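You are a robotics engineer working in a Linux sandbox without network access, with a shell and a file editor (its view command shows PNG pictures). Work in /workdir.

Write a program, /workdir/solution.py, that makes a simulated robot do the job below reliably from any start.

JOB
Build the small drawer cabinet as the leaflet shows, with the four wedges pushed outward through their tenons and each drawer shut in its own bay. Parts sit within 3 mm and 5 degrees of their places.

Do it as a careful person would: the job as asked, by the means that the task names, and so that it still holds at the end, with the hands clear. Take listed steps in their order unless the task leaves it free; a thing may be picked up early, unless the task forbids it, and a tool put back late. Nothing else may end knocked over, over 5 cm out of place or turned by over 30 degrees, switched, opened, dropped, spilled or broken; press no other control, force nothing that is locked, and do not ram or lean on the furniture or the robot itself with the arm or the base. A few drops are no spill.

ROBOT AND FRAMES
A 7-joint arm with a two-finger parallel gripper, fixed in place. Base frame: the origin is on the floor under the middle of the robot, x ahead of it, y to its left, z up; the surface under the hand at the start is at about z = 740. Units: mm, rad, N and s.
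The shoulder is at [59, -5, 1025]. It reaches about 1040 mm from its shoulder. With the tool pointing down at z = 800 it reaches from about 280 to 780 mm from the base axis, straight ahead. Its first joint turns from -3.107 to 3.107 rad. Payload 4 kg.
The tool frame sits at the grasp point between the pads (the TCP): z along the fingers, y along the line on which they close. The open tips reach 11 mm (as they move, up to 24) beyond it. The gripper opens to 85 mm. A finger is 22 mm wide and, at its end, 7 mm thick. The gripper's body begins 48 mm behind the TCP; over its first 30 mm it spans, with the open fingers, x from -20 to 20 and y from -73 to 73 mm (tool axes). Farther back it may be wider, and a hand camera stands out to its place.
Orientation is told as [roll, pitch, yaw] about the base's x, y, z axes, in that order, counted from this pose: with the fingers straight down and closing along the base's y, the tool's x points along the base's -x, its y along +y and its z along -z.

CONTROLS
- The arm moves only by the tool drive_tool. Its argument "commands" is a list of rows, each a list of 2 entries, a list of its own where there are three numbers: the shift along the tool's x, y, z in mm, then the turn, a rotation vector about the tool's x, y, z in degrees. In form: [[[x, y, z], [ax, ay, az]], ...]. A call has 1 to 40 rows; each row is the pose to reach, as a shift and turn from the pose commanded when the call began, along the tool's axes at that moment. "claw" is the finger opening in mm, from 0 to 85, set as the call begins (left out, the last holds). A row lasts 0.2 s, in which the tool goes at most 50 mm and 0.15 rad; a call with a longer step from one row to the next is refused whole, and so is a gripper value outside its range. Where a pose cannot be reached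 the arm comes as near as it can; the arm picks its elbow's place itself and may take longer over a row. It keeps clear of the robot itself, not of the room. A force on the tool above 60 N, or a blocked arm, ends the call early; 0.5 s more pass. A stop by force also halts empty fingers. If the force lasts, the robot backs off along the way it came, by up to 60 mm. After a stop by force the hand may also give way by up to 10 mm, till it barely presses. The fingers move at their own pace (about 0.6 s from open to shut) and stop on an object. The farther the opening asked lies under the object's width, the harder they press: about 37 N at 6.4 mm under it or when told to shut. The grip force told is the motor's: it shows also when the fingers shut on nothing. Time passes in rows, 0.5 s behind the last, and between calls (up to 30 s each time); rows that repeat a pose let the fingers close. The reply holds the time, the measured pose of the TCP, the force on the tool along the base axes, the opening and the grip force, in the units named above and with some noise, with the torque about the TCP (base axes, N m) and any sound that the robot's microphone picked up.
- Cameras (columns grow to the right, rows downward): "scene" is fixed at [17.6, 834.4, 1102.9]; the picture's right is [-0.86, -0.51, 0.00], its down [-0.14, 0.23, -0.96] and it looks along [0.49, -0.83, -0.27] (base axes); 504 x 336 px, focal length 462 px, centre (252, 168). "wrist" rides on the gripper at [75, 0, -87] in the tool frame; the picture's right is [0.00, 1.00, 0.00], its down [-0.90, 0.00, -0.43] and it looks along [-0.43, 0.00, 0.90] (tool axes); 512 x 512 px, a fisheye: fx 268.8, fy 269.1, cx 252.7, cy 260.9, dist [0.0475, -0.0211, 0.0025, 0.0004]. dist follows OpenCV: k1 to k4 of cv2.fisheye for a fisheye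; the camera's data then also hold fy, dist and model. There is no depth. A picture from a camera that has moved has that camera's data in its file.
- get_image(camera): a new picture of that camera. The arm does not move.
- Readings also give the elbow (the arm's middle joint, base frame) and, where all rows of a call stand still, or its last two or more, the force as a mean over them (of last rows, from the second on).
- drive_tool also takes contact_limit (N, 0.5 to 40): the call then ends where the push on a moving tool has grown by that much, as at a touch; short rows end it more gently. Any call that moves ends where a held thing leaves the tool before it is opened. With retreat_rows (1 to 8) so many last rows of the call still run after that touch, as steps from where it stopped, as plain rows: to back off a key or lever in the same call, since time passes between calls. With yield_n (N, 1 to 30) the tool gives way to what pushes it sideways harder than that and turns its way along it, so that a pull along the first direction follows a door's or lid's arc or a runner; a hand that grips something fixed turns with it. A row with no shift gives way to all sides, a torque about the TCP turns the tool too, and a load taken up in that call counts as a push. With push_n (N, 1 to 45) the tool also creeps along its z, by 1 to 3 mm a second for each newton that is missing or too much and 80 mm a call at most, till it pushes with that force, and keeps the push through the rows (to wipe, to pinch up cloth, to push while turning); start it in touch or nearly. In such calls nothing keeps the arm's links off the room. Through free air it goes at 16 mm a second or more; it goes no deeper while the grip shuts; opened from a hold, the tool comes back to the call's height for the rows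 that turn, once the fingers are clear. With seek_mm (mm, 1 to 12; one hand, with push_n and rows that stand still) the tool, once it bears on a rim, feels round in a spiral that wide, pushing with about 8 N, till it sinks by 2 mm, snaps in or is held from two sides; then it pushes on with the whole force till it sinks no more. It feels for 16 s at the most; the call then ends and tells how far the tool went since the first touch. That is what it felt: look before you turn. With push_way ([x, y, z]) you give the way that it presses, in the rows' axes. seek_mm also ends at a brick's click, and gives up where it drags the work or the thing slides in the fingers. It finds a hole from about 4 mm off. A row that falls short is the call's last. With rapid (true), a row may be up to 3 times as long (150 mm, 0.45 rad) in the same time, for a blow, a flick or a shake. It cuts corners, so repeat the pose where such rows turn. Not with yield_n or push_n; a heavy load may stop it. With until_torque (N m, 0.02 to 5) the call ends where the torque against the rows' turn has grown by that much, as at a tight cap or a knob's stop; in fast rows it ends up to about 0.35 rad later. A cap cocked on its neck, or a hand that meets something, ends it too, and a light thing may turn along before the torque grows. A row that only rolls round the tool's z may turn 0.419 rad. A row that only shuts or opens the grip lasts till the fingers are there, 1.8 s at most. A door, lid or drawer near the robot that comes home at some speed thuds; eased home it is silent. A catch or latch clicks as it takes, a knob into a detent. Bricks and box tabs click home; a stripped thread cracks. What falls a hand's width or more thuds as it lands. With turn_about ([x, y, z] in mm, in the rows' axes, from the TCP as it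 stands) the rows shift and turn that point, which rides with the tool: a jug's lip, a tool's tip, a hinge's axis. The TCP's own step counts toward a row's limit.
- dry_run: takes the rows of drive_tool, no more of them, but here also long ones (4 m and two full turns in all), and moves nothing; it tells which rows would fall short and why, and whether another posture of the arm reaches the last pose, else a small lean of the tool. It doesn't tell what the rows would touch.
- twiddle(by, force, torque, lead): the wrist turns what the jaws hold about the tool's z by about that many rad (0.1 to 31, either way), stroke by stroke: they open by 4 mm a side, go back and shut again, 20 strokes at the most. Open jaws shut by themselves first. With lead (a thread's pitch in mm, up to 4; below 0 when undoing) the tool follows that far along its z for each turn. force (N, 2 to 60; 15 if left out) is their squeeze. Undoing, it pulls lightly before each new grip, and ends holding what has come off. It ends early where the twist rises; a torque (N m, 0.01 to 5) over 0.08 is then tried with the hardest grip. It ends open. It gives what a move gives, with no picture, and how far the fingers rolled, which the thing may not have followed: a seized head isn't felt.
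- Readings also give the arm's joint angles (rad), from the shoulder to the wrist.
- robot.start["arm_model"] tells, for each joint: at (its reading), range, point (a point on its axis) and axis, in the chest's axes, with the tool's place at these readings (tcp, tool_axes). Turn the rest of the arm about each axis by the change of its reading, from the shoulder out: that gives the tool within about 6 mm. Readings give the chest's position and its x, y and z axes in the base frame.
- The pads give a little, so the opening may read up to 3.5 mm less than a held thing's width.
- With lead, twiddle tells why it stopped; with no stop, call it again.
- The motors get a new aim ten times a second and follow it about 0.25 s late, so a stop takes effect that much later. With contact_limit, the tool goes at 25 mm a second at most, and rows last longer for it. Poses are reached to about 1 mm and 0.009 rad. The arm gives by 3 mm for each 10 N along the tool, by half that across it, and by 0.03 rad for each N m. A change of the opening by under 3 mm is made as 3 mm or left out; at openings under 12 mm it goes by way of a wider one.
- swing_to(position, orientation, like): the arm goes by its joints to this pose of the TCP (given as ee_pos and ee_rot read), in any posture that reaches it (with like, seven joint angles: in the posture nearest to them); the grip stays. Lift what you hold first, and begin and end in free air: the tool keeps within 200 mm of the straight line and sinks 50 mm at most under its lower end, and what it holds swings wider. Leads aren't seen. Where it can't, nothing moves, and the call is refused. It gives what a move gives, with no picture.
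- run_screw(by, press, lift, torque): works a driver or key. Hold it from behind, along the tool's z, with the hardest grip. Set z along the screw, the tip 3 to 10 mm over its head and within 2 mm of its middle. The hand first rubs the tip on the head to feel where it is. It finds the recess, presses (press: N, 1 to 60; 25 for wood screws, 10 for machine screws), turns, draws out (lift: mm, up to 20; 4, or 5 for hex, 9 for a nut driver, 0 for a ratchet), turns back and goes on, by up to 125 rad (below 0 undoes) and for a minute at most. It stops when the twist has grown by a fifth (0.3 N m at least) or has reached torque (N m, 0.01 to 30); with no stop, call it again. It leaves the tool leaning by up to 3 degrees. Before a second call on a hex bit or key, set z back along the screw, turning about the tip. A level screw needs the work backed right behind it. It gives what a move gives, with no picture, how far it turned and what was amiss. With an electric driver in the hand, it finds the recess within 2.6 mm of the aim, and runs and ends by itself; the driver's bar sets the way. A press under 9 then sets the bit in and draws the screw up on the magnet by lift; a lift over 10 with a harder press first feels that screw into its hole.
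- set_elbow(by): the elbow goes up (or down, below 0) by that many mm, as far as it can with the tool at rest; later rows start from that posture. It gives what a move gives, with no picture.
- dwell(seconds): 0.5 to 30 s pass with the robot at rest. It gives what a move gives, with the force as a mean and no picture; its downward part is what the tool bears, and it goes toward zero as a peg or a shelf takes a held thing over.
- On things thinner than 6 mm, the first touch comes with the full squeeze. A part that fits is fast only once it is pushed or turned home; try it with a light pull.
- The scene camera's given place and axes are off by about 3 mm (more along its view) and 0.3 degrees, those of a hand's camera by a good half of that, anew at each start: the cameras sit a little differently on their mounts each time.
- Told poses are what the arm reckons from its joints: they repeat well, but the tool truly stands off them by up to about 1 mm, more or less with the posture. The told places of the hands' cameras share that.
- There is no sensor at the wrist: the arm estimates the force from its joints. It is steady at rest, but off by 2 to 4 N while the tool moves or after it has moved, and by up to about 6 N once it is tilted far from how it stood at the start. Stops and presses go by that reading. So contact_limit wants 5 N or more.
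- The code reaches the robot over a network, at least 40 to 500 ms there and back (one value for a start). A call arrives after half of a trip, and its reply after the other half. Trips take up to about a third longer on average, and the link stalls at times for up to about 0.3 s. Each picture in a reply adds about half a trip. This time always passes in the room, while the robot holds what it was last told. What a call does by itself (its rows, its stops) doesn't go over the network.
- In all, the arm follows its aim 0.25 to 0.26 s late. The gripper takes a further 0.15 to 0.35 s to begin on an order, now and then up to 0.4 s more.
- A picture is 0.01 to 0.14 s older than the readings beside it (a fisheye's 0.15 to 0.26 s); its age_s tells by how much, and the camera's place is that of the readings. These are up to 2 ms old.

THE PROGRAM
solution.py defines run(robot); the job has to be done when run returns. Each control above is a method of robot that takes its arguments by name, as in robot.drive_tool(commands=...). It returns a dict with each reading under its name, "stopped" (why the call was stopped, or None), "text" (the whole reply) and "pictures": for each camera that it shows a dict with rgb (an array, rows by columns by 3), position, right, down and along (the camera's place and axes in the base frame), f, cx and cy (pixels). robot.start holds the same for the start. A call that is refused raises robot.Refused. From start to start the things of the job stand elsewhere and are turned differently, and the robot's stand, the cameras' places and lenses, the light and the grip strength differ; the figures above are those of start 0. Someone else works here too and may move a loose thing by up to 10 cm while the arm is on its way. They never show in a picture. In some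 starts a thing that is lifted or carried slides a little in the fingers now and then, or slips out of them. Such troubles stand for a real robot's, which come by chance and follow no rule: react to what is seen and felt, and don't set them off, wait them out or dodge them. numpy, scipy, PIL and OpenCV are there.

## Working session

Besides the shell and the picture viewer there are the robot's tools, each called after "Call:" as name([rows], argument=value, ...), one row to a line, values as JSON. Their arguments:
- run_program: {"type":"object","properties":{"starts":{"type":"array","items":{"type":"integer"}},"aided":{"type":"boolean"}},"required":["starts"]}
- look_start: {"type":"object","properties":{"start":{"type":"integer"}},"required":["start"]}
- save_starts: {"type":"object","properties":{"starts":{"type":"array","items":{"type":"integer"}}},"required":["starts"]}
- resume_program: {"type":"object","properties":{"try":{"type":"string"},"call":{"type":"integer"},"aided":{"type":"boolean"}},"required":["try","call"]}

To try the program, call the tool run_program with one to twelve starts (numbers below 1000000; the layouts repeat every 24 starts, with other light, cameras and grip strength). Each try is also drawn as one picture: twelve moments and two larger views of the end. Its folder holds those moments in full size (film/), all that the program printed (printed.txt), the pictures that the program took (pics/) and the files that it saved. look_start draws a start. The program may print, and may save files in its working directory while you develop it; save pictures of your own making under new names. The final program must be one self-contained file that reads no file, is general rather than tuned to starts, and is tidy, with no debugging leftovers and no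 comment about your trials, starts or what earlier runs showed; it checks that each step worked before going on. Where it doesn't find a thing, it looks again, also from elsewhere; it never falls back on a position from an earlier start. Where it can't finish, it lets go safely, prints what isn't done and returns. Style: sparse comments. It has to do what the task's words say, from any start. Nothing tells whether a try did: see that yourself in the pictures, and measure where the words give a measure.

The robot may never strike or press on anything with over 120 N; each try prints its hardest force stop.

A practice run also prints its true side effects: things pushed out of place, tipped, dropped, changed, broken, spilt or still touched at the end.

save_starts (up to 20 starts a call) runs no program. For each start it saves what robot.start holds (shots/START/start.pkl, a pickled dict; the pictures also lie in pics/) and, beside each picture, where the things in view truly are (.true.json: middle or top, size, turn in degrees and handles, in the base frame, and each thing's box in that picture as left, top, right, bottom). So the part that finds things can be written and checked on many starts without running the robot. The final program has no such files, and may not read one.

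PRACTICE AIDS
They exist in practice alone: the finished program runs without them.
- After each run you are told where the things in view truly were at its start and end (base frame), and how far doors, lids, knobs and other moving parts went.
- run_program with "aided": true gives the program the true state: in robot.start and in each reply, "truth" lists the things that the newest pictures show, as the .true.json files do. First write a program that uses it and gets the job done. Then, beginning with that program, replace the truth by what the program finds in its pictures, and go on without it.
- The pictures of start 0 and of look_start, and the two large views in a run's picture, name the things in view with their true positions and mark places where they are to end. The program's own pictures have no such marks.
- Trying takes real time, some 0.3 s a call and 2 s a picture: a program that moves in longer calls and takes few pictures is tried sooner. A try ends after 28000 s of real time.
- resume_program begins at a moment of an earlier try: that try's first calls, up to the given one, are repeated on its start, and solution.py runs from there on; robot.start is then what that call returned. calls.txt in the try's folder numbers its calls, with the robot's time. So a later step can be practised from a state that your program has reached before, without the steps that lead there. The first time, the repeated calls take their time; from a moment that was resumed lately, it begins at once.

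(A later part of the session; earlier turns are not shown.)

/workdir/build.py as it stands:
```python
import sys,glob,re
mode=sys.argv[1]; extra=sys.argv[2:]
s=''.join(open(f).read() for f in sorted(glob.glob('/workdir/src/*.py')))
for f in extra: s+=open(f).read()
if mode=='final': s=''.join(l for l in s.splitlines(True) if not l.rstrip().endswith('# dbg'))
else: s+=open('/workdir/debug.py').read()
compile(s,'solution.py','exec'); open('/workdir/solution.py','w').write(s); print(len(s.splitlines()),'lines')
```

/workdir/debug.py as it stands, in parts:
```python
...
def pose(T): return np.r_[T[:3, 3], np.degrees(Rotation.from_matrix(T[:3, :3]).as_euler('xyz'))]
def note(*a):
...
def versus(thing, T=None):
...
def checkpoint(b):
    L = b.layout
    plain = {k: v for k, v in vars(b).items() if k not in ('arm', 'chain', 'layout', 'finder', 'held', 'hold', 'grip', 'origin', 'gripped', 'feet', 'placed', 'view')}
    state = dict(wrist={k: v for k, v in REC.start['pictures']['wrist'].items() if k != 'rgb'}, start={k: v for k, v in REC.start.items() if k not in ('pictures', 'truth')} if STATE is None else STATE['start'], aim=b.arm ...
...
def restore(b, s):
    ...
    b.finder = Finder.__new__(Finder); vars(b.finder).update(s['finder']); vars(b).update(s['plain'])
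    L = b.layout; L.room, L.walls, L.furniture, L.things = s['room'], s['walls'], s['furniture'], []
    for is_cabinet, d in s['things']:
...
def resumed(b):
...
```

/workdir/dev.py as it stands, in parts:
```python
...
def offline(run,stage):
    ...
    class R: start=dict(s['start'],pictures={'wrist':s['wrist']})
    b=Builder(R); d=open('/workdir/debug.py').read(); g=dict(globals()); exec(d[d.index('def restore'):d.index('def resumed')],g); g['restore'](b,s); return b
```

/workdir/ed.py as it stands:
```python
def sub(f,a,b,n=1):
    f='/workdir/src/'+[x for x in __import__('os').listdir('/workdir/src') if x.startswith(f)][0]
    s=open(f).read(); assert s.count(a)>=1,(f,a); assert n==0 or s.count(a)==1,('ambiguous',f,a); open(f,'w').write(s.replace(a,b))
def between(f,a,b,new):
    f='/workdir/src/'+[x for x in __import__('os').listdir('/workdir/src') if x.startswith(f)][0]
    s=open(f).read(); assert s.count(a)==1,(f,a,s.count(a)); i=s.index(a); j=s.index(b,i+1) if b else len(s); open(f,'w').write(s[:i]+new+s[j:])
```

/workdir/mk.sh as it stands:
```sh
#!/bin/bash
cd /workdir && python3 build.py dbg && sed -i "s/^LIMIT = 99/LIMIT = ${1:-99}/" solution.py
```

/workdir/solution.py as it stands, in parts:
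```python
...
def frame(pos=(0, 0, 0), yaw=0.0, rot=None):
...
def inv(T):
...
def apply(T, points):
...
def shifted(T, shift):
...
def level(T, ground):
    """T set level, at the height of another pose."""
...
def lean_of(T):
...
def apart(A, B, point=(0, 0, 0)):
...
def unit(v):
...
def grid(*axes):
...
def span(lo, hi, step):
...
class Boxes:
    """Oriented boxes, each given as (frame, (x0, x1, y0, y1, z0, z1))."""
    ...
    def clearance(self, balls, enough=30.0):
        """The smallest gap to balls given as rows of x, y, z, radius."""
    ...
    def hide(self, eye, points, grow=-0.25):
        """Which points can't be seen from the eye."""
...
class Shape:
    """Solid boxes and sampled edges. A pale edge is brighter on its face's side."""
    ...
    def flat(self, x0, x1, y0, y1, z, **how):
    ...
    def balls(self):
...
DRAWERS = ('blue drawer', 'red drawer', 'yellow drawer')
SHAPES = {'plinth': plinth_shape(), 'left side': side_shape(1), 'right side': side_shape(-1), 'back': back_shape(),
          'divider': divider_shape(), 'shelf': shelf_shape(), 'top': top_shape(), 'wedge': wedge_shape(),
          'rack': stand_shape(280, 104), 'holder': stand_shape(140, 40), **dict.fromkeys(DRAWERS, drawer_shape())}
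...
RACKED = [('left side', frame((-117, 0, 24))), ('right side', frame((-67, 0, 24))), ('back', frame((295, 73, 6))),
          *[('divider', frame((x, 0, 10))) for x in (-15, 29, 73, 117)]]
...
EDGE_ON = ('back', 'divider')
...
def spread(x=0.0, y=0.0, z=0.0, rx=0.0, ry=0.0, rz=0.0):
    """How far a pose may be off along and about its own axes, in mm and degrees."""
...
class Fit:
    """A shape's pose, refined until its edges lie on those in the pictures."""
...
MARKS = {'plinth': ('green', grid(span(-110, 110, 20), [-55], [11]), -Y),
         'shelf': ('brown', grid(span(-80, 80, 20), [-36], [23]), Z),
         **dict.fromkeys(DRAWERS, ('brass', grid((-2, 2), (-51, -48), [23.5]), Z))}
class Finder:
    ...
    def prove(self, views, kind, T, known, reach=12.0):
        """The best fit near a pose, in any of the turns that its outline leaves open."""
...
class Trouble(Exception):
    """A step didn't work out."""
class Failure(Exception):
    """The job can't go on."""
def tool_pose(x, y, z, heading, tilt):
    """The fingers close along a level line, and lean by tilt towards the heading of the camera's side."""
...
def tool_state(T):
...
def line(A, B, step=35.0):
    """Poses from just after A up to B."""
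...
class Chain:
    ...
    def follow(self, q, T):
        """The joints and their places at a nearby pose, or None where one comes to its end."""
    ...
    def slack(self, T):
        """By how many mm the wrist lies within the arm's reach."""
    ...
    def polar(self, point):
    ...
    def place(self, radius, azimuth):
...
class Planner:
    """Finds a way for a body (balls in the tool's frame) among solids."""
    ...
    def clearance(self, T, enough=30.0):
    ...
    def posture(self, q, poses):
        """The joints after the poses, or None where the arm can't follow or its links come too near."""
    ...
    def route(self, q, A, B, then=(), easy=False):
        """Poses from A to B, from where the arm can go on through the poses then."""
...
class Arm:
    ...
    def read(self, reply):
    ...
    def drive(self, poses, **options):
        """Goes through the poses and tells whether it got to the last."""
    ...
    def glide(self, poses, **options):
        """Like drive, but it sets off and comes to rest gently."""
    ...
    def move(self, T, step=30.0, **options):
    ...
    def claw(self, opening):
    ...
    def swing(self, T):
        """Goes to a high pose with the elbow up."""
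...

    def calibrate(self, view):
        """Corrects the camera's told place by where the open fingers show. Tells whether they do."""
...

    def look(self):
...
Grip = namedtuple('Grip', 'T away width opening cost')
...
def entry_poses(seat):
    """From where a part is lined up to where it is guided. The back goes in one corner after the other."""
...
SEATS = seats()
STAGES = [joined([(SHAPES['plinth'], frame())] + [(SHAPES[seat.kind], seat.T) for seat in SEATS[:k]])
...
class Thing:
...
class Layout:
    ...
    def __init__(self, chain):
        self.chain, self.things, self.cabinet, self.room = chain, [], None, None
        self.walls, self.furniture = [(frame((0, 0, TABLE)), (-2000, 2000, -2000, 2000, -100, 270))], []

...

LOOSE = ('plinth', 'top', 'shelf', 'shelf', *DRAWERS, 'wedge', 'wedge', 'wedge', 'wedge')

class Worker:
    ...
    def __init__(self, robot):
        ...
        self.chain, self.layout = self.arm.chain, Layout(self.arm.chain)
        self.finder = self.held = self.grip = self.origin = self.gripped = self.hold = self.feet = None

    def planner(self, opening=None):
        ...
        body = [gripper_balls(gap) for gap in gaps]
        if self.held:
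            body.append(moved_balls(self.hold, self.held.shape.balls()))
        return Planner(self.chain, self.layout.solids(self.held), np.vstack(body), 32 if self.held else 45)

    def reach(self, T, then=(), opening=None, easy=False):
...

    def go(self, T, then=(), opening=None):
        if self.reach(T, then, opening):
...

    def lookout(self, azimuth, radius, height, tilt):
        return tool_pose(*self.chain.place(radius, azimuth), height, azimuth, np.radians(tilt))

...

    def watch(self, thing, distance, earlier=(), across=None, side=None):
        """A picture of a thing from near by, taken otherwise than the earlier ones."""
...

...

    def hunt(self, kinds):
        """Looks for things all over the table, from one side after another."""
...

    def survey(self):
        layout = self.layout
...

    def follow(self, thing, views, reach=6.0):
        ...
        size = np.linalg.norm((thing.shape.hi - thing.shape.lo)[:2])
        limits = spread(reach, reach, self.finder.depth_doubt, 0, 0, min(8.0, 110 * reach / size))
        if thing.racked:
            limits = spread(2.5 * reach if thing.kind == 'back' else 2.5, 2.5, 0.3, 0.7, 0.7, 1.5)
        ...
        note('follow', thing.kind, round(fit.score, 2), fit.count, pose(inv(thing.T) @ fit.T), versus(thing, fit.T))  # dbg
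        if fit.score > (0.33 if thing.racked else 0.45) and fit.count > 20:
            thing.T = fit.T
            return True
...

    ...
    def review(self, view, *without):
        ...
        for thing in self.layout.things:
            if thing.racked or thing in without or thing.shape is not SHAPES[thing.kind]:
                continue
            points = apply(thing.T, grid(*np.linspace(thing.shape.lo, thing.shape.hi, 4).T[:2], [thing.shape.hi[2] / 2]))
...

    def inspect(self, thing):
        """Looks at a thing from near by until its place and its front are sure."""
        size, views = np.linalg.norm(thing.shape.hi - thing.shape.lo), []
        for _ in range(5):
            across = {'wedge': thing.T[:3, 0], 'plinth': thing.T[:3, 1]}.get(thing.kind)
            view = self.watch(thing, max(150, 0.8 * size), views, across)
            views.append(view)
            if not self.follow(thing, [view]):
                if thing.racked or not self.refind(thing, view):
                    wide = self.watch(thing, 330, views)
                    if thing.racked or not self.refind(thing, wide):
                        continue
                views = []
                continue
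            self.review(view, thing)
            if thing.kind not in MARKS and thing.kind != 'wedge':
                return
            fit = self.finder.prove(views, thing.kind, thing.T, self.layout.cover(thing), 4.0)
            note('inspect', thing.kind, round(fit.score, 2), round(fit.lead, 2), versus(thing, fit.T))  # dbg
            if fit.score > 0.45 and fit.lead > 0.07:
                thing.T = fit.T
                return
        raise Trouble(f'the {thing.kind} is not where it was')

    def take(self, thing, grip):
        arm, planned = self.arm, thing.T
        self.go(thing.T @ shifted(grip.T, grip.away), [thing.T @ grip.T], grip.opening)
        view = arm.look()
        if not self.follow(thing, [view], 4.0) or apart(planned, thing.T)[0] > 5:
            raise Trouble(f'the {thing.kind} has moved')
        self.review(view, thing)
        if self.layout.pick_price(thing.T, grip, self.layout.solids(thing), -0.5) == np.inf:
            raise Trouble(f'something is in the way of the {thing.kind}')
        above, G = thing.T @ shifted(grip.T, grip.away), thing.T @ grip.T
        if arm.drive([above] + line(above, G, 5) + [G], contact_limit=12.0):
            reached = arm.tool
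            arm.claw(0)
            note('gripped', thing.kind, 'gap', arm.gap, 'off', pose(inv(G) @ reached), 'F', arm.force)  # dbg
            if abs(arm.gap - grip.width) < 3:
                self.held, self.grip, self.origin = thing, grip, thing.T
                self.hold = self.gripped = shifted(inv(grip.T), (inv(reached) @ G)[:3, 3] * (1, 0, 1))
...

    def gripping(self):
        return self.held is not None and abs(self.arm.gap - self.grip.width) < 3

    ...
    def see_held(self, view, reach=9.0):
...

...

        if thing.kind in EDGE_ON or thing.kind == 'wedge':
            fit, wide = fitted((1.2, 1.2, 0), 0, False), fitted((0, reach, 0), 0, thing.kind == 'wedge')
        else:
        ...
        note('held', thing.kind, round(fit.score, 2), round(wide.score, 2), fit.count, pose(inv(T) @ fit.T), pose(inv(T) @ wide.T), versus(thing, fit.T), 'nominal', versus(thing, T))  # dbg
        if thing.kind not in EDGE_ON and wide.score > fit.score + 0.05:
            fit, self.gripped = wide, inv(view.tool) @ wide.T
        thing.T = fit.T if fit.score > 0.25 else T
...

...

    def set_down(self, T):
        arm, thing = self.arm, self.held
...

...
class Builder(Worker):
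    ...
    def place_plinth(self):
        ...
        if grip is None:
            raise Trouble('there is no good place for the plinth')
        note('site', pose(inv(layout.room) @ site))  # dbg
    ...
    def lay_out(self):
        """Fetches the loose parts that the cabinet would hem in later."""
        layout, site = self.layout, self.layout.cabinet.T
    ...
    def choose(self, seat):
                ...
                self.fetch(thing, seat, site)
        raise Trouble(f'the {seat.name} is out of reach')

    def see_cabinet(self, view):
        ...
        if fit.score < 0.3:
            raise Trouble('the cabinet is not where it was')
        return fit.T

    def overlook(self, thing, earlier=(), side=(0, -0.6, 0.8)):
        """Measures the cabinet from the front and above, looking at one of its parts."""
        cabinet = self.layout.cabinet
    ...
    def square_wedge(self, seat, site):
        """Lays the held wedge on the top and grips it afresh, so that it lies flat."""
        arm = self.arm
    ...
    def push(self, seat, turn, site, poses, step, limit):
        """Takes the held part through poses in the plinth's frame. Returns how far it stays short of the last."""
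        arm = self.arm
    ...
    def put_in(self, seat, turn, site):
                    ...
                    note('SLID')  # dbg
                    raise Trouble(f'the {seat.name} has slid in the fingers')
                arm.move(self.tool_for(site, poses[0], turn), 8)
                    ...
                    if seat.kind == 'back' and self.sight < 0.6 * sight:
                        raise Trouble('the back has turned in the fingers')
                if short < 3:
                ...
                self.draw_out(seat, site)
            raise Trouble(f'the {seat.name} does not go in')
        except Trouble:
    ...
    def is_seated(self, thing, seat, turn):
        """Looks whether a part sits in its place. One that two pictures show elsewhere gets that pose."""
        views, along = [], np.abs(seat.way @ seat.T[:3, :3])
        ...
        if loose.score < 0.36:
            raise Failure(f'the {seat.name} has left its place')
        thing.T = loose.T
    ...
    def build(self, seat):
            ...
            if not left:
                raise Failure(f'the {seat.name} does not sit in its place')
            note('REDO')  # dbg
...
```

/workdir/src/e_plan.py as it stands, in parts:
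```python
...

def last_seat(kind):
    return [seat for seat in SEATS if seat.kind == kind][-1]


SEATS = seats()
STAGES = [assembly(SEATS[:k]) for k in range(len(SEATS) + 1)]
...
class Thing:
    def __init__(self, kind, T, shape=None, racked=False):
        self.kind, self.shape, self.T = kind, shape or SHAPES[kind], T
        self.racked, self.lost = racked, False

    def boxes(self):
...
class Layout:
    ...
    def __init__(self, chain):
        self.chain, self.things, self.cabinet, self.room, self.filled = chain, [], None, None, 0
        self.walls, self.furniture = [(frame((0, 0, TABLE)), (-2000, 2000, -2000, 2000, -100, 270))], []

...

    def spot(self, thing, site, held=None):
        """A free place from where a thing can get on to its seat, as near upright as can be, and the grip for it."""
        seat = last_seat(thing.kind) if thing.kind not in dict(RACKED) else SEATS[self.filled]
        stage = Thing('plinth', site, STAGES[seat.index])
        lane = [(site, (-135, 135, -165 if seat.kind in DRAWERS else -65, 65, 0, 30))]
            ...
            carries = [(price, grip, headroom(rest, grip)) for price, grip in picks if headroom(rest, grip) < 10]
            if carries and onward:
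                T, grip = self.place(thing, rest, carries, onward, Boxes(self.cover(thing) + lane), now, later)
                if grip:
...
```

```bash
cd /workdir && cat > tmp/e3.py <<'E'
from ed import *
sub('e', '''        self.chain, self.things, self.cabinet, self.room, self.filled = chain, [], None, None, 0
''', '''        self.chain, self.things, self.cabinet, self.room = chain, [], None, None
''')
sub('e', '''def last_seat(kind):
    return [seat for seat in SEATS if seat.kind == kind][-1]


''', '')
sub('e', "def spot(self, thing, site, held=None):", "def spot(self, thing, seat, site, held=None):")
sub('e', '''        seat = last_seat(thing.kind) if thing.kind not in dict(RACKED) else SEATS[self.filled]
''', '')
sub('e', "            if carries and onward:\n", "            if carries and onward and lean_of(rest) < lean_of(thing.T) + 45:\n")
sub('e', '''        self.racked, self.lost = racked, False
''', '''        self.racked, self.lost, self.origin = racked, False, T
''')
# ---- worker
sub('f', '''LOOSE = (''', '''CLOUD = Shape((-130, 130, -130, 130, 0, 60))
LOOSE = (''')
sub('f', "self.finder = self.held = self.grip = self.origin = self.gripped", "self.finder = self.held = self.grip = self.gripped")
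sub('f', '''        if self.held:
            body.append(moved_balls(self.hold, self.held.shape.balls()))
        return Planner(self.chain, self.layout.solids(self.held), np.vstack(body), 32 if self.held else 45)
''', '''        if not self.held:
            return Planner(self.chain, self.layout.solids(), np.vstack(body), 45)
        body.append(moved_balls(self.hold, self.held.shape.balls()))
        return Planner(self.chain, self.layout.solids(self.held), np.vstack(body), 32, self.layout.hazard)
''')
between('f', '    def go(self', '    def lookout(', '''    def unwind(self):
        """Takes the hand high up, and the arm back to its usual posture."""
        arm = self.arm
        azimuth, (heading, tilt) = self.chain.polar(arm.aim[:3, 3])[1], tool_state(arm.aim)[3:]
        for radius in (440, 340, 520):
            high = self.lookout(azimuth, radius, 1130, 0)
            if self.held:
                high = tool_pose(*high[:2, 3], 1180, heading, tilt / 3)
            planner = self.planner()
            poses = planner.route(arm.q, arm.aim, high) or planner.route(None, arm.aim, high)
            if poses and arm.glide(poses):
                with contextlib.suppress(arm.robot.Refused):
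                    return arm.swing(high)

    def go(self, T, then=(), opening=None):
        if not self.reach(T, then, opening):
            note('no route', pose(T), self.arm.q)  # dbg
            self.unwind()
            if not self.reach(T, then, opening):
                raise Trouble('the arm finds no way')

''')
between('f', '    def watch(self', '    def calibrate(', '''    def outlooks(self, thing, distance, earlier, across, side):
        """Poses from where a thing shows well, the best first."""
        planner, cover = self.planner(), self.layout.cover(thing, self.held)
        points = apply(thing.T, grid(*np.linspace(thing.shape.lo + 3, thing.shape.hi - 3, 3).T))
        centre, azimuth, options = thing.centre, self.chain.polar(thing.centre)[1], []
        for turn, tilt, scale in itertools.product(range(-150, 181, 30), (-20, 0, 20, 40, 58), (1, 1.3, 1.7)):
            T = tool_pose(0, 0, 0, azimuth + np.radians(turn), np.radians(tilt))
            T = shifted(T, centre - apply(T, (75 - 0.11 * distance * scale, 0, distance * scale - 87)))
            if self.chain.slack(T) < 8 or planner.clearance(T, 20) < 20:
                continue
            eye = (T @ self.arm.hand_eye)[:3, 3]
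            shift, angle = apart(self.arm.aim, T)
            held = [(T @ self.hold, box) for box in self.held.shape.boxes] if self.held else []
            price = shift / 500 + angle / 150 + abs(turn) / 300 + abs(tilt) / 70 + 2 * scale
            price += 6 * Boxes(cover + held).hide(eye, points).mean()
            price += sum(2.5 * np.exp(-(apart(view.tool, T)[1] / 60) ** 2) for view in earlier)
            if across is not None:
                price += 5 * max(0, 0.55 - abs(unit(eye - centre) @ across))
            if side is not None:
                price += 4 * np.arccos(unit(eye - centre) @ unit(side))
            options.append((price, T))
        return [T for _, T in sorted(options, key=lambda option: option[0])]

    def watch(self, thing, distance, earlier=(), across=None, side=None):
        """A picture of a thing from near by, taken otherwise than the earlier ones."""
        for count in (5, 15):
            poses = self.outlooks(thing, distance, earlier, across, side)[:count]
            for easy, T in itertools.product((True, False), poses):
                if self.reach(T, opening=None if self.held or self.arm.gap < 32 else 0, easy=easy):
                    view = self.arm.look()
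                    if self.held:
                        self.held.T = view.tool @ self.hold
                    return view
            note('no view')  # dbg
            self.unwind()
        raise Trouble(f'no view of the {thing.kind}')

''')
between('f', '    def hunt(self', '    def survey(', '''    def sweeps(self):
        """Pictures of the whole table, from one side after another."""
        views = []
        for xs, *stance in (((-120, 120, 330, 520), 660, 1050, 22), ((600, 350, 100, -150), 430, 1060, 5),
                            ((-200, 0, 220, 420, 640), 610, 1000, 45), ((680, 430, 200, -50), 590, 1010, 0)):
            views = views[-5:] + self.scan(xs, *stance)
            yield views

    def hunt(self, kinds):
        for views in self.sweeps() if kinds else ():
            kinds = self.collect(views, kinds)
            if not kinds:
                return
        if kinds:
            raise Trouble('not found: ' + ', '.join(kinds))

''')
sub('f', '''        limits = spread(reach, reach, self.finder.depth_doubt, 0, 0, min(8.0, 110 * reach / size))
''', '''        limits = sliding(thing.T, reach, self.finder.depth_doubt, min(8.0, 110 * reach / size))
''')
sub('f', '''        if fit.score > (0.33 if thing.racked else 0.45) and fit.count > 20:
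''', '''        if fit.score > (0.33 if thing.racked or self.layout.fallen(thing) else 0.45) and fit.count > 20:
''')
sub('f', "            if thing.racked or thing in without or thing.shape is not SHAPES[thing.kind]:\n",
         "            if thing.racked or thing in without or thing.shape is not SHAPES[thing.kind] or self.layout.fallen(thing):\n")
between('f', '    def inspect(self', '    def gripping(', '''    def inspect(self, thing):
        """Looks at a thing from near by until its place and its front are sure."""
        size, views = np.linalg.norm(thing.shape.hi - thing.shape.lo), []
        if thing.lost:
            self.seek(thing)
        if self.layout.fallen(thing) and not self.finder.depth_doubt:
            return
        for _ in range(4):
            across = {'wedge': thing.T[:3, 0], 'plinth': thing.T[:3, 1]}.get(thing.kind)
            view = self.watch(thing, max(150, 0.8 * size), views, across)
            views.append(view)
            if not self.follow(thing, [view]):
                if thing.racked or not self.refind(thing, view):
                    wide = self.watch(thing, 330, views)
                    if thing.racked or not self.refind(thing, wide):
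                        continue
                views = []
                continue
            self.review(view, thing)
            if thing.kind not in MARKS and thing.kind != 'wedge':
                return
            fit = self.finder.prove(views, thing.kind, thing.T, self.layout.cover(thing), 4.0)
            note('inspect', thing.kind, round(fit.score, 2), round(fit.lead, 2), versus(thing, fit.T))  # dbg
            if fit.score > 0.45 and fit.lead > 0.07:
                thing.T = fit.T
                return
        thing.lost = True
        raise Trouble(f'the {thing.kind} is not where it was')

    def slots(self, thing):
        """The free places in the rack that a part fits in."""
        poses = [self.layout.room @ T for kind, T in RACKED if kind == thing.kind]
        return [T for T in poses if all(apart(T, other.T)[0] > 9 for other in self.layout.things if other is not thing)]

    def locate(self, thing, views, point, reach, tries, passed=()):
        layout = self.layout
        slots = [T for T in self.slots(thing) if np.linalg.norm((T[:3, 3] - point)[:2]) < reach]
        return self.finder.locate(views, thing.kind, layout.surfaces(thing, point, reach),
                                  layout.cover(thing) + list(passed), layout.solids(thing), slots, tries)

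    def examine(self, thing):
        """Measures a fallen part from two or three sides. Tells whether it is there."""
        size, views = np.linalg.norm(thing.shape.hi - thing.shape.lo), []
        axes = [thing.T[:3, k] for k in np.argsort(thing.shape.hi - thing.shape.lo) if abs(thing.T[2, k]) < 0.7]
        for side in (axes[0], -axes[0], axes[-1], -axes[-1]):
            views.append(self.watch(thing, max(150, 0.9 * size), views, side=Z + 0.6 * side))
            if len(views) > 1:
                fits = self.locate(thing, views, thing.centre, size / 2 + 45, 40)
                note('examine', [(round(float(f.merit), 2), round(float(f.score), 2), round(float(f.colour), 1), pose(f.T).round().tolist()) for f in fits[:2]], fits and versus(thing, fits[0].T))  # dbg
                if not fits or fits[0].merit < 0.45:
                    return False
                best, thing.T = fits[0], fits[0].T
                rival = max((fit.merit for fit in fits if lean_of(fit.T, best.T[2, :3]) > 45), default=0)
                if best.score > 0.5 and best.merit > rival + 0.08:
                    break
        thing.racked = best.ground is None and lean_of(best.T) < 10
        return best.score > 0.4

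    def seek(self, thing):
        """Finds a part that may have fallen, and may lie anyhow and on top of other things."""
        layout, passed = self.layout, []
        last = frame((*thing.centre[:2], layout.room[2, 3]))
        self.unwind()

        def nearby():
            views = []
            for _ in range(3):
                views.append(self.watch(thing, 300, views, side=None if views else Z))
                yield views

        thing.T, thing.shape, thing.racked = last, CLOUD, False
        for views, reach in itertools.chain(((v, 240) for v in nearby()), ((v, 1200) for v in self.sweeps())):
            thing.shape = SHAPES[thing.kind]
            for fit in self.locate(thing, views, last[:3, 3], reach, 10, passed)[:1]:
                thing.T = fit.T
                if fit.merit > 0.42:
                    if self.examine(thing):
                        thing.lost = False
                        return
                    passed += [(fit.T, box) for box in thing.shape.boxes]
            thing.T, thing.shape = last, CLOUD
        raise Failure(f'the {thing.kind} has fallen and is nowhere to be seen')

    def take(self, thing, grip, squared=False):
        """Grips a thing. With squared, the fingers stand as if it were level."""
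        def poses():
            T = level(thing.T, thing.T) if squared else thing.T
            return T, hand_at(T, grip, grip.away), T @ grip.T

        arm, (planned, above, G) = self.arm, poses()
        self.go(above, [G], grip.opening)
        view = arm.look()
        there = self.follow(thing, [view], 4.0)
        if not there or apart(planned, thing.T)[0] > 5:
            thing.lost = not there and self.layout.fallen(thing)
            raise Trouble(f'the {thing.kind} has moved')
        self.review(view, thing)
        T, above, G = poses()
        if self.layout.pick_price(T, grip, self.layout.solids(thing), -0.5) == np.inf:
            raise Trouble(f'something is in the way of the {thing.kind}')
        if arm.drive([above] + line(above, G, 5) + [G], contact_limit=12.0):
            reached = arm.tool
            arm.claw(0)
            note('gripped', thing.kind, 'gap', arm.gap, 'off', pose(inv(G) @ reached), 'F', arm.force)  # dbg
            if abs(arm.gap - grip.width) < 3:
                self.held, self.grip = thing, grip
                if not squared:
                    thing.origin = thing.T
                self.hold = self.gripped = shifted(inv(grip.T), (inv(reached) @ G)[:3, 3] * (1, 0, 1))
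                self.feet = self.see_feet(arm.look()) if thing.kind == 'back' else {}
                return
        arm.claw(grip.opening)
        arm.move(above)
        thing.lost = True
        raise Trouble(f'the {thing.kind} could not be gripped')

    def lift(self):
        arm = self.arm
        height = next((h for h in (60, 40) if self.chain.slack(shifted(arm.aim, Z * h)) > 10), 25)
        low, high = shifted(arm.aim, Z * 20), shifted(arm.aim, Z * height)
        arm.glide(line(arm.aim, low, 7) + line(low, high, 15))
        self.check_grip()
        if self.held.kind == 'back' and self.see_held(arm.look()) < 0.3:
            raise Trouble('the back has slid in the fingers')

''')
sub('f', '''        if thing.kind in EDGE_ON or thing.kind == 'wedge':
''', '''        edge_on = thing.kind in EDGE_ON and self.grip.width < 10
        if edge_on or thing.kind == 'wedge':
''')
sub('f', "        if thing.kind not in EDGE_ON and wide.score > fit.score + 0.05:\n", "        if not edge_on and wide.score > fit.score + 0.05:\n")
between('f', '    def set_down(self', None, '''    def set_down(self, T, height=45):
        arm, thing, rolled = self.arm, self.held, lean_of(self.grip.T[:3, :3].T @ self.grip.T[:3, :3], self.grip.up) > 45
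        self.go(shifted(T, Z * height) @ inv(self.hold), [T @ inv(self.hold)])
        self.check_grip()
        view = arm.look()
        if not rolled:
            self.see_held(view)
        thing.T = view.tool @ self.hold
        self.review(view, thing)
        low = shifted(T, -Z * 0.7) @ inv(self.hold)
        arm.move(shifted(low, Z * (height - 20)), 15)
        arm.drive(line(arm.aim, low, 4) + [low], contact_limit=12.0)
        self.check_grip()
        self.let_go((hand_at(T, self.grip, self.grip.away) - T @ self.grip.T)[:3, 3])
        thing.T, thing.lost = T, rolled

    def carry(self, thing, grip, T):
        self.take(thing, grip)
        self.lift()
        self.set_down(T)
'''.replace("lean_of(self.grip.T[:3, :3].T @ self.grip.T[:3, :3], self.grip.up) > 45", "self.grip.up[2] < 0.5"))
E
python3 tmp/e3.py
cat > src/g_job.py <<'E'


# ---------------------------------------------------------------- the job

# how far a part that was let go may lie from its seat: along and about its own axes
LEEWAY = {'divider': ((2, 6, 7), (7, 1.5, 1.5)), 'back': ((1.5, 1.5, 12), (1, 1, 0.5)),
          'top': ((1.5, 1.5, 10), (4, 3, 0.5))}

Fitted = namedtuple('Fitted', 'thing grip turn')


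class Builder(Worker):
    def __init__(self, robot):
        super().__init__(robot)
        self.done, self.fitted, self.plan = 0, {}, None
        self.site, self.view, self.sight, self.agrees = None, None, 0.0, True

    def seat_for(self, thing):
        seats = [seat for seat in SEATS[self.done:] if seat.kind == thing.kind]
        return seats[0] if seats[0].index == self.done else seats[-1]

    def fetch(self, thing, site):
        """Lays a thing where it is in no one's way and can be taken to its seat, or a step nearer to that."""
        T, grip = self.layout.spot(thing, self.seat_for(thing), site)
        note('fetch', thing.kind, pose(inv(self.layout.room) @ thing.T), pose(inv(self.layout.room) @ T), tool_state(thing.T @ grip.T), grip.width)  # dbg
        self.carry(thing, grip, T)
        thing.racked = False

    def clear_away(self, things, site):
        for thing in things:
            self.inspect(thing)
            self.fetch(thing, site)

    def place_plinth(self):
        layout, plinth = self.layout, self.layout.cabinet
        self.inspect(plinth)
        if layout.site_price(plinth.T) < 14:
            return
        _, site, grip = layout.site()
        if grip is None:
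            raise Trouble('there is no good place for the plinth')
        note('site', pose(inv(layout.room) @ site))  # dbg
        crowd = layout.crowd(moved_balls(site, plinth.shape.balls()), 9, plinth)
        if crowd:
            self.clear_away(crowd, site)
            self.inspect(plinth)
        self.carry(plinth, grip, site)
        self.inspect(plinth)

    def lay_out(self):
        """Fetches the loose parts that the cabinet would hem in later."""
        layout, site = self.layout, self.layout.cabinet.T
        for thing in [t for t in layout.things if not t.racked and t is not layout.cabinet]:
            stage = Thing('plinth', site, STAGES[self.seat_for(thing).index])
            if layout.picks(thing, layout.solids(thing)):
                if not layout.picks(thing, layout.solids(thing, layout.cabinet, extra=stage.boxes())):
                    self.clear_away([thing], site)

    def choose(self, seat):
        """The thing for a seat, looked at from near by, with the grip and the turn to put it in with."""
        layout, site = self.layout, self.layout.cabinet.T
        loose = [t for t in layout.things if not t.racked and t is not layout.cabinet]
        crowd = layout.crowd(layout.way_in(site, seat), 6, layout.cabinet) + [t for t in loose if layout.fallen(t)]
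        self.clear_away([t for t in dict.fromkeys(crowd) if t.kind != seat.kind], site)
        queue = [t for t in crowd if t.kind == seat.kind] or layout.queue(seat.kind, site)
        thing = next((t for t in queue if layout.cheapest(t.T, site, seat, layout.solids(t)) < np.inf), queue[0])
        for _ in range(6):
            self.inspect(thing)
            plans = layout.plans(thing.T, site, seat, layout.solids(thing))
            if plans:
                return Fitted(thing, *plans[0][1:])
            T = thing.T if thing.racked else None
            if not thing.racked and layout.cheapest(None, site, seat, layout.solids(thing)) < np.inf:
                self.fetch(thing, site)
                continue
            blockers = [t for t in loose if t is not thing
                        and layout.cheapest(T, site, seat, layout.solids(thing, t)) < np.inf]
            if not blockers and layout.cheapest(T, site, seat, layout.solids(thing, *loose)) < np.inf:
                blockers = sorted((t for t in loose if t is not thing),
                                  key=lambda t: np.linalg.norm(t.centre - (site @ seat.T if T is None else T)[:3, 3]))
            if blockers:
                self.clear_away(blockers[:1], site)
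            else:
                self.fetch(thing, site)
        raise Trouble(f'the {seat.name} is out of reach')

    def see_cabinet(self, view):
        """Measures the cabinet in a close picture. Tells whether it is about where it was."""
        cabinet = self.layout.cabinet
        cover = self.layout.cover(cabinet)
        fit = Fit([view], cabinet.shape, cabinet.T, spread(0.9, 0.9, 0.3, 0, 0, 0.25), cover, (0, 0, 0), False)
        wide = Fit([view], cabinet.shape, cabinet.T, spread(13, 13, 0.3, 0, 0, 4), cover, (0, 0, 0))
        note('cabinet', round(fit.score, 2), round(wide.score, 2), fit.count, pose(inv(cabinet.T) @ fit.T)[[0, 1, 2, 5]], pose(inv(cabinet.T) @ wide.T)[[0, 1, 5]], versus(cabinet, fit.T))  # dbg
        if fit.count < 60:
            return True
        near = np.less(apart(cabinet.T, wide.T), (3.5, 1.2)).all()
        if near and wide.count > 200 and wide.score > max(0.55, fit.score + 0.1):
            fit, cabinet.T = wide, level(wide.T, cabinet.T)
        if fit.score < max(0.3, 0.7 * wide.score):
            return False
        self.site = fit.T
        return True

    def overlook(self, thing, earlier=(), side=(0, -0.6, 0.8)):
        """Measures the cabinet from the front and above, looking at one of its parts."""
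        cabinet = self.layout.cabinet
        view = self.watch(thing, 250, earlier, side=cabinet.T[:3, :3] @ side)
        cover = self.layout.cover(cabinet)
        fit = Fit([view], cabinet.shape, cabinet.T, spread(10, 10, 0, 0, 0, 3), cover, (0, 0, 0))
        note('overlook', round(fit.score, 2), fit.count, pose(inv(cabinet.T) @ fit.T)[[0, 1, 5]], versus(cabinet, fit.T))  # dbg
        if fit.score < 0.4:
            starts = [cabinet.T @ frame((x, y, 0), yaw) for x, y, yaw in grid(*[span(-100, 100, 40)] * 2, (-14, 0, 14))]
            fit = max((Fit([view], cabinet.shape, T, spread(22, 22, 0, 0, 0, 8), cover, (0, 0, 0)) for T in starts),
                      key=lambda fit: fit.score * (fit.count > 100))
            if fit.score < 0.4:
                raise Trouble('the cabinet is not where it was')
        cabinet.T = self.site = fit.T
        return view

    def measure(self):
        """Looks at the held part and the cabinet."""
        self.check_grip()
        self.view = self.arm.look()
        self.sight = self.see_held(self.view)
        self.agrees = self.see_cabinet(self.view)

    def tool_for(self, T):
        """The tool's pose with the held part at a pose in the plinth's frame."""
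        return self.site @ T @ frame(yaw=self.plan.turn) @ inv(self.hold)

    def square_wedge(self, seat):
        """Lays the held wedge on the top and grips it afresh, so that it lies flat."""
        arm = self.arm
        low = self.tool_for(shifted(seat.T, seat.ready))
        arm.move(shifted(low, 12 * Z), 12)
        arm.drive(line(arm.aim, low, 3) + [low], contact_limit=7.0)
        self.check_grip()
        T = arm.tool @ self.hold
        arm.claw(release_opening(self.grip))
        T = level(T, self.site @ seat.T)
        arm.drive([T @ self.grip.T] * 2)
        arm.claw(0)
        self.hold = self.gripped = shifted(inv(self.grip.T), (inv(arm.tool) @ T @ self.grip.T)[:3, 3] * (1, 0, 1))

    def push(self, seat, poses, step, limit):
        """Takes the held part through poses in the plinth's frame. Returns how far it stays short of the last."""
        arm = self.arm
        lean = (arm.tool - arm.aim)[:3, :3] @ self.hold[:3, 3]
        stops = [arm.aim] + [shifted(self.tool_for(T), -lean) for T in poses]
        rows = [T for A, B in zip(stops, stops[1:]) for T in line(A, B, step)]
        through = arm.drive(rows + rows[-1:], contact_limit=limit)
        self.measure()
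        missing = (poses[-1] - inv(self.site) @ self.held.T)[:3, 3]
        note('pushed', through, 'F', arm.force, 'missing', missing, 'lean', lean, versus(self.held))  # dbg
        return missing @ seat.way

    def enter(self, seat, offset, trust):
        """One go at the seat, from where the part waits. Tells whether it went in."""
        arm, poses = self.arm, [shifted(T, offset) for T in entry_poses(seat)]
        self.measure()
        if not (self.agrees or trust):
            return False
        if seat.kind == 'wedge':
            self.square_wedge(seat)
        arm.move(self.tool_for(poses[0]), 14)
        self.measure()
        if self.has_slid(self.view):
            note('SLID')  # dbg
            raise Trouble(f'the {seat.name} has slid in the fingers')
        if not (self.agrees or trust):
            return False
        arm.move(self.tool_for(poses[0]), 8)
        note('ready', seat.name, pose(inv(self.tool_for(poses[0])) @ arm.tool), 'F', arm.force)  # dbg
        sight, trust = self.sight, trust or seat.way[2]
        if poses[1:]:
            short = self.push(seat, poses[1:], 2.0, 9.0)
            if seat.kind == 'back' and self.sight < 0.6 * sight:
                raise Trouble('the back has turned in the fingers')
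            if short > 3 or not (self.agrees or trust):
                return False
        short = self.push(seat, [shifted(seat.T, seat.free + 1.2 * seat.way)], 4.5 if poses[1:] else 2.0, 12.0)
        return short < (9 if seat.kind in EDGE_ON else 3) and (self.agrees or trust or bool(poses[1:]))

    def back_out(self, seat):
        """Draws the hand back along the way in, to where the part waits."""
        arm, axes = self.arm, self.site[:3, :3]
        offset = (inv(self.site) @ arm.tool @ self.hold - seat.T)[:3, 3]
        depth = (offset - seat.ready) @ seat.way
        if depth > 0.5:
            arm.move(shifted(arm.aim, -axes @ seat.way * depth), 6)
        if np.linalg.norm(offset - seat.wait) > 6:
            arm.move(shifted(arm.aim, axes @ (seat.wait - seat.ready)), 14)

    def put_in(self, seat):
        """Tries the held part in its seat, a little to each side where it doesn't go in at once."""
        cabinet, across, trust = self.layout.cabinet, np.cross(seat.way, Y if seat.kind == 'wedge' else X), False
        for a, b in [(0, 0), (0, 0), (0, 0), (1, 1), (-1, -1), (1, -1), (-1, 1)][:3 if seat.kind in EDGE_ON else 7]:
            self.site = cabinet.T
            then = [self.tool_for(T) for T in (entry_poses(seat)[0], shifted(seat.T, seat.free + seat.way))]
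            self.go(self.tool_for(shifted(seat.T, seat.wait)), then)
            try:
                if self.enter(seat, 0.9 * (a * across + b * np.cross(across, seat.way)), trust):
                    return self.release(seat)
            except Trouble:
                if self.gripping():
                    self.back_out(seat)
                raise
            note('MISS', self.agrees)  # dbg
            self.back_out(seat)
            if not (self.agrees and seat.way[2]):
                before = cabinet.T
                self.overlook(cabinet)
                trust = not self.agrees and apart(before, cabinet.T, seat.T[:3, 3])[0] < 2.5
        raise Trouble(f'the {seat.name} does not go in')

    def release(self, seat):
        way = {'shelf': (0, -14, 44), **dict.fromkeys(DRAWERS, (0, -40, 30))}.get(seat.kind, Z * max(self.grip.away[2], 45))
        self.fitted[seat.index], self.held.racked = self.plan, False
        self.let_go(self.site[:3, :3] @ way)

    def shut(self, thing, seat):
        """Pushes a drawer or a shelf home with the fingertips."""
        layout, arm = self.layout, self.arm
        site = layout.cabinet.T
        out = min(0.0, (inv(site) @ thing.T)[1, 3] - seat.T[1, 3])
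        for grip in layout.pushers(site, seat, layout.solids(thing)):
            start, end = (site @ seat.T @ shifted(grip.T, Y * y) for y in (out - 24, 0.8))
            if self.reach(start, [end], grip.width):
                note('shut', tool_state(grip.T), grip.width, out)  # dbg
                arm.drive(line(arm.aim, end, 4) + [end], contact_limit=14.0)
                arm.move(shifted(end, -35 * site[:3, 1]), 12)
                thing.T = site @ seat.T
                return
        raise Trouble(f'the {seat.name} cannot be pushed home')

    def is_seated(self, seat):
        """Looks whether a part sits in its place. One that two pictures show elsewhere gets that pose."""
        (thing, _, turn), views, along = self.fitted[seat.index], [], np.abs(seat.way @ seat.T[:3, :3])
        side = (-0.55 if seat.T[0, 3] > 0 else 0.55, -0.4, 0.75) if seat.kind == 'divider' else (0, -0.6, 0.8)
        shifts, turns = LEEWAY.get(seat.kind, (1.5 + 9 * along, (1, 1, 1)))
        for _ in range(2):
            views.append(self.overlook(thing, views, side))
            site, cover = self.layout.cabinet.T, self.layout.cover(thing)
            home = site @ seat.T @ frame(yaw=turn)
            fit = Fit(views[-1:], thing.shape, home, spread(1, 1, 1, 0.7, 0.7, 0.7), cover, coarse=False)
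            loose = Fit(views[-1:], thing.shape, shifted(home, -5 * site[:3, :3] @ seat.way),
                        spread(*shifts, *turns), cover)
            note('seated', seat.name, round(fit.score, 2), round(loose.score, 2), fit.count, pose(inv(home) @ fit.T), pose(inv(home) @ loose.T), versus(thing, home))  # dbg
            if fit.score > 0.33 and (loose.score < fit.score + 0.12 or np.less(apart(home, loose.T), 2.2).all()):
                thing.T = home
                return True
        if loose.score < 0.36:
            thing.lost = True
            raise Trouble(f'the {seat.name} has left its place')
        thing.T = loose.T
        return False

    def secure(self, seat):
        """Sees to it that a part which was put in sits in its place."""
        thing, grip, _ = self.plan = self.fitted[seat.index]
        for _ in range(4):
            out = apart(thing.T, self.layout.cabinet.T @ seat.T)[0]
            if (seat.kind not in PUSHED or out < 20) and self.is_seated(seat):
                return
            note('REDO' if out < 20 else 'open')  # dbg
            if seat.kind in PUSHED:
                self.shut(thing, seat)
            else:
                self.take(thing, grip._replace(opening=release_opening(grip)), squared=True)
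                del self.fitted[seat.index]
                self.back_out(seat)
                self.put_in(seat)
        raise Trouble(f'the {seat.name} does not sit in its place')

    def build(self, seat):
        layout = self.layout
        if seat.index not in self.fitted:
            thing, grip, turn = self.plan = self.choose(seat)
            note('==', seat.name, tool_state(thing.T @ grip.T), grip.opening, turn)  # dbg
            self.take(thing, grip)
            self.lift()
            self.put_in(seat)
        self.secure(seat)
        layout.things.remove(self.plan.thing)
        self.done += 1
        layout.cabinet.shape = STAGES[self.done]

    def recheck(self, seat):
        """Looks again at a part that may have crept out since it was put in."""
        layout, thing = self.layout, self.fitted[seat.index].thing
        layout.things = [layout.cabinet, thing]
        layout.cabinet.shape = assembly(other for other in SEATS if other is not seat)
        thing.T = layout.cabinet.T @ seat.T
        self.secure(seat)

    def slots(self, thing):
        """The free places in the rack that a part fits in, and its way into the seat."""
        poses = super().slots(thing)
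        if self.plan and self.plan.thing is thing and self.done < len(SEATS):
            seat = SEATS[self.done]
            poses += [seat_pose(self.layout.cabinet.T, seat, self.plan.turn, -seat.way * depth)
                      for depth in span(0, -seat.ready @ seat.way - 4, 7)]
        return poses

    def put_back(self):
        """Gets the held part out of the hand, onto the table or into the rack."""
        thing, layout = self.held, self.layout
        thing.T, T = self.arm.tool @ self.hold, thing.origin
        if thing.kind in ('divider', 'wedge', *PUSHED):
            T, thing.racked = layout.spot(thing, self.seat_for(thing), layout.cabinet.T, self.grip)[0], False
        else:
            thing.racked = any(apart(T, slot)[0] < 25 for slot in Worker.slots(self, thing)) and lean_of(T) < 10
        self.set_down(T, 90 if thing.kind == 'back' else 45)

    def recover(self):
        """After a step that failed: gets the hand empty, and finds out where things are."""
        layout, seat = self.layout, SEATS[min(self.done, len(SEATS) - 1)]
        if self.gripping():
            self.put_back()
        elif self.held:
            self.held.T, self.held.lost, self.held = self.arm.tool @ self.hold, True, None
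        for thing in [t for t in layout.things if t.lost]:
            self.seek(thing)
            if self.plan and self.plan.thing is thing:
                self.fitted.pop(seat.index, None)
                x, y, z = (inv(layout.cabinet.T) @ thing.T - seat.T)[:3, 3]
                if thing.racked and np.hypot(x, y) < 90 and all(apart(thing.T, T)[0] > 25 for T in Worker.slots(self, thing)):
                    self.fitted[seat.index], thing.racked = self.plan, False
        self.overlook(layout.cabinet)

    def insist(self, step, *args):
        for attempt in range(8):
            try:
                if attempt and step != self.survey:
                    self.recover()
                return step(*args)
            except (Trouble, self.arm.robot.Refused) as trouble:
                note('TROUBLE', trouble, [l.split()[-1] for l in traceback.format_exc().splitlines() if l.startswith('  File')][1:])  # dbg
                reason = str(trouble)
        raise Failure(reason)

    def work(self):
        if not resumed(self):  # dbg
          self.calibrate(); self.insist(self.survey); experiment(self); self.insist(self.place_plinth); self.insist(self.lay_out)  # dbg
        while self.done < len(SEATS):
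            if checkpoint(self): return  # dbg
            self.insist(self.build, SEATS[self.done])
        for seat in SEATS:
            if seat.kind in ('wedge', *PUSHED):
                self.insist(self.recheck, seat)

    def withdraw(self):
        """Leaves nothing in the hand, and the hand clear of everything."""
        with contextlib.suppress(Trouble, self.arm.robot.Refused):
            if self.gripping():
                self.put_back()
        with contextlib.suppress(Trouble, self.arm.robot.Refused):
            if self.gripping():
                self.set_down(self.held.origin)
        self.unwind()


def run(robot):
    builder = Builder(robot)
    try:
        builder.work()
    except (Failure, Trouble, robot.Refused) as reason:
        note('FAILED', reason)  # dbg
        print(f'Stopped: {reason}. Not done:', ', '.join(seat.name for seat in SEATS[builder.done:]) or 'the last check')
    builder.withdraw()
E
python3 - <<'E'
s=open('/workdir/debug.py').read()
s=s.replace("'held', 'hold', 'grip', 'origin', 'gripped', 'feet', 'placed', 'view')}","'held', 'hold', 'grip', 'gripped', 'feet', 'fitted', 'plan', 'view')}\n    plain['fitted'] = {k: (f.thing.kind, tuple(f.grip), f.turn) for k, f in b.fitted.items()}")
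s=s.replace("    L = b.layout; L.room,","    b.fitted = {k: Fitted(Thing(f[0], np.eye(4)), Grip(*f[1]), f[2]) for k, f in b.fitted.items()}\n    L = b.layout; L.room,")
s+='''def experiment(b): pass
'''
open('/workdir/debug.py','w').write(s)
E
./mk.sh; python3 -m pyflakes solution.py 2>/dev/null | head
```

```text
2266 lines
```

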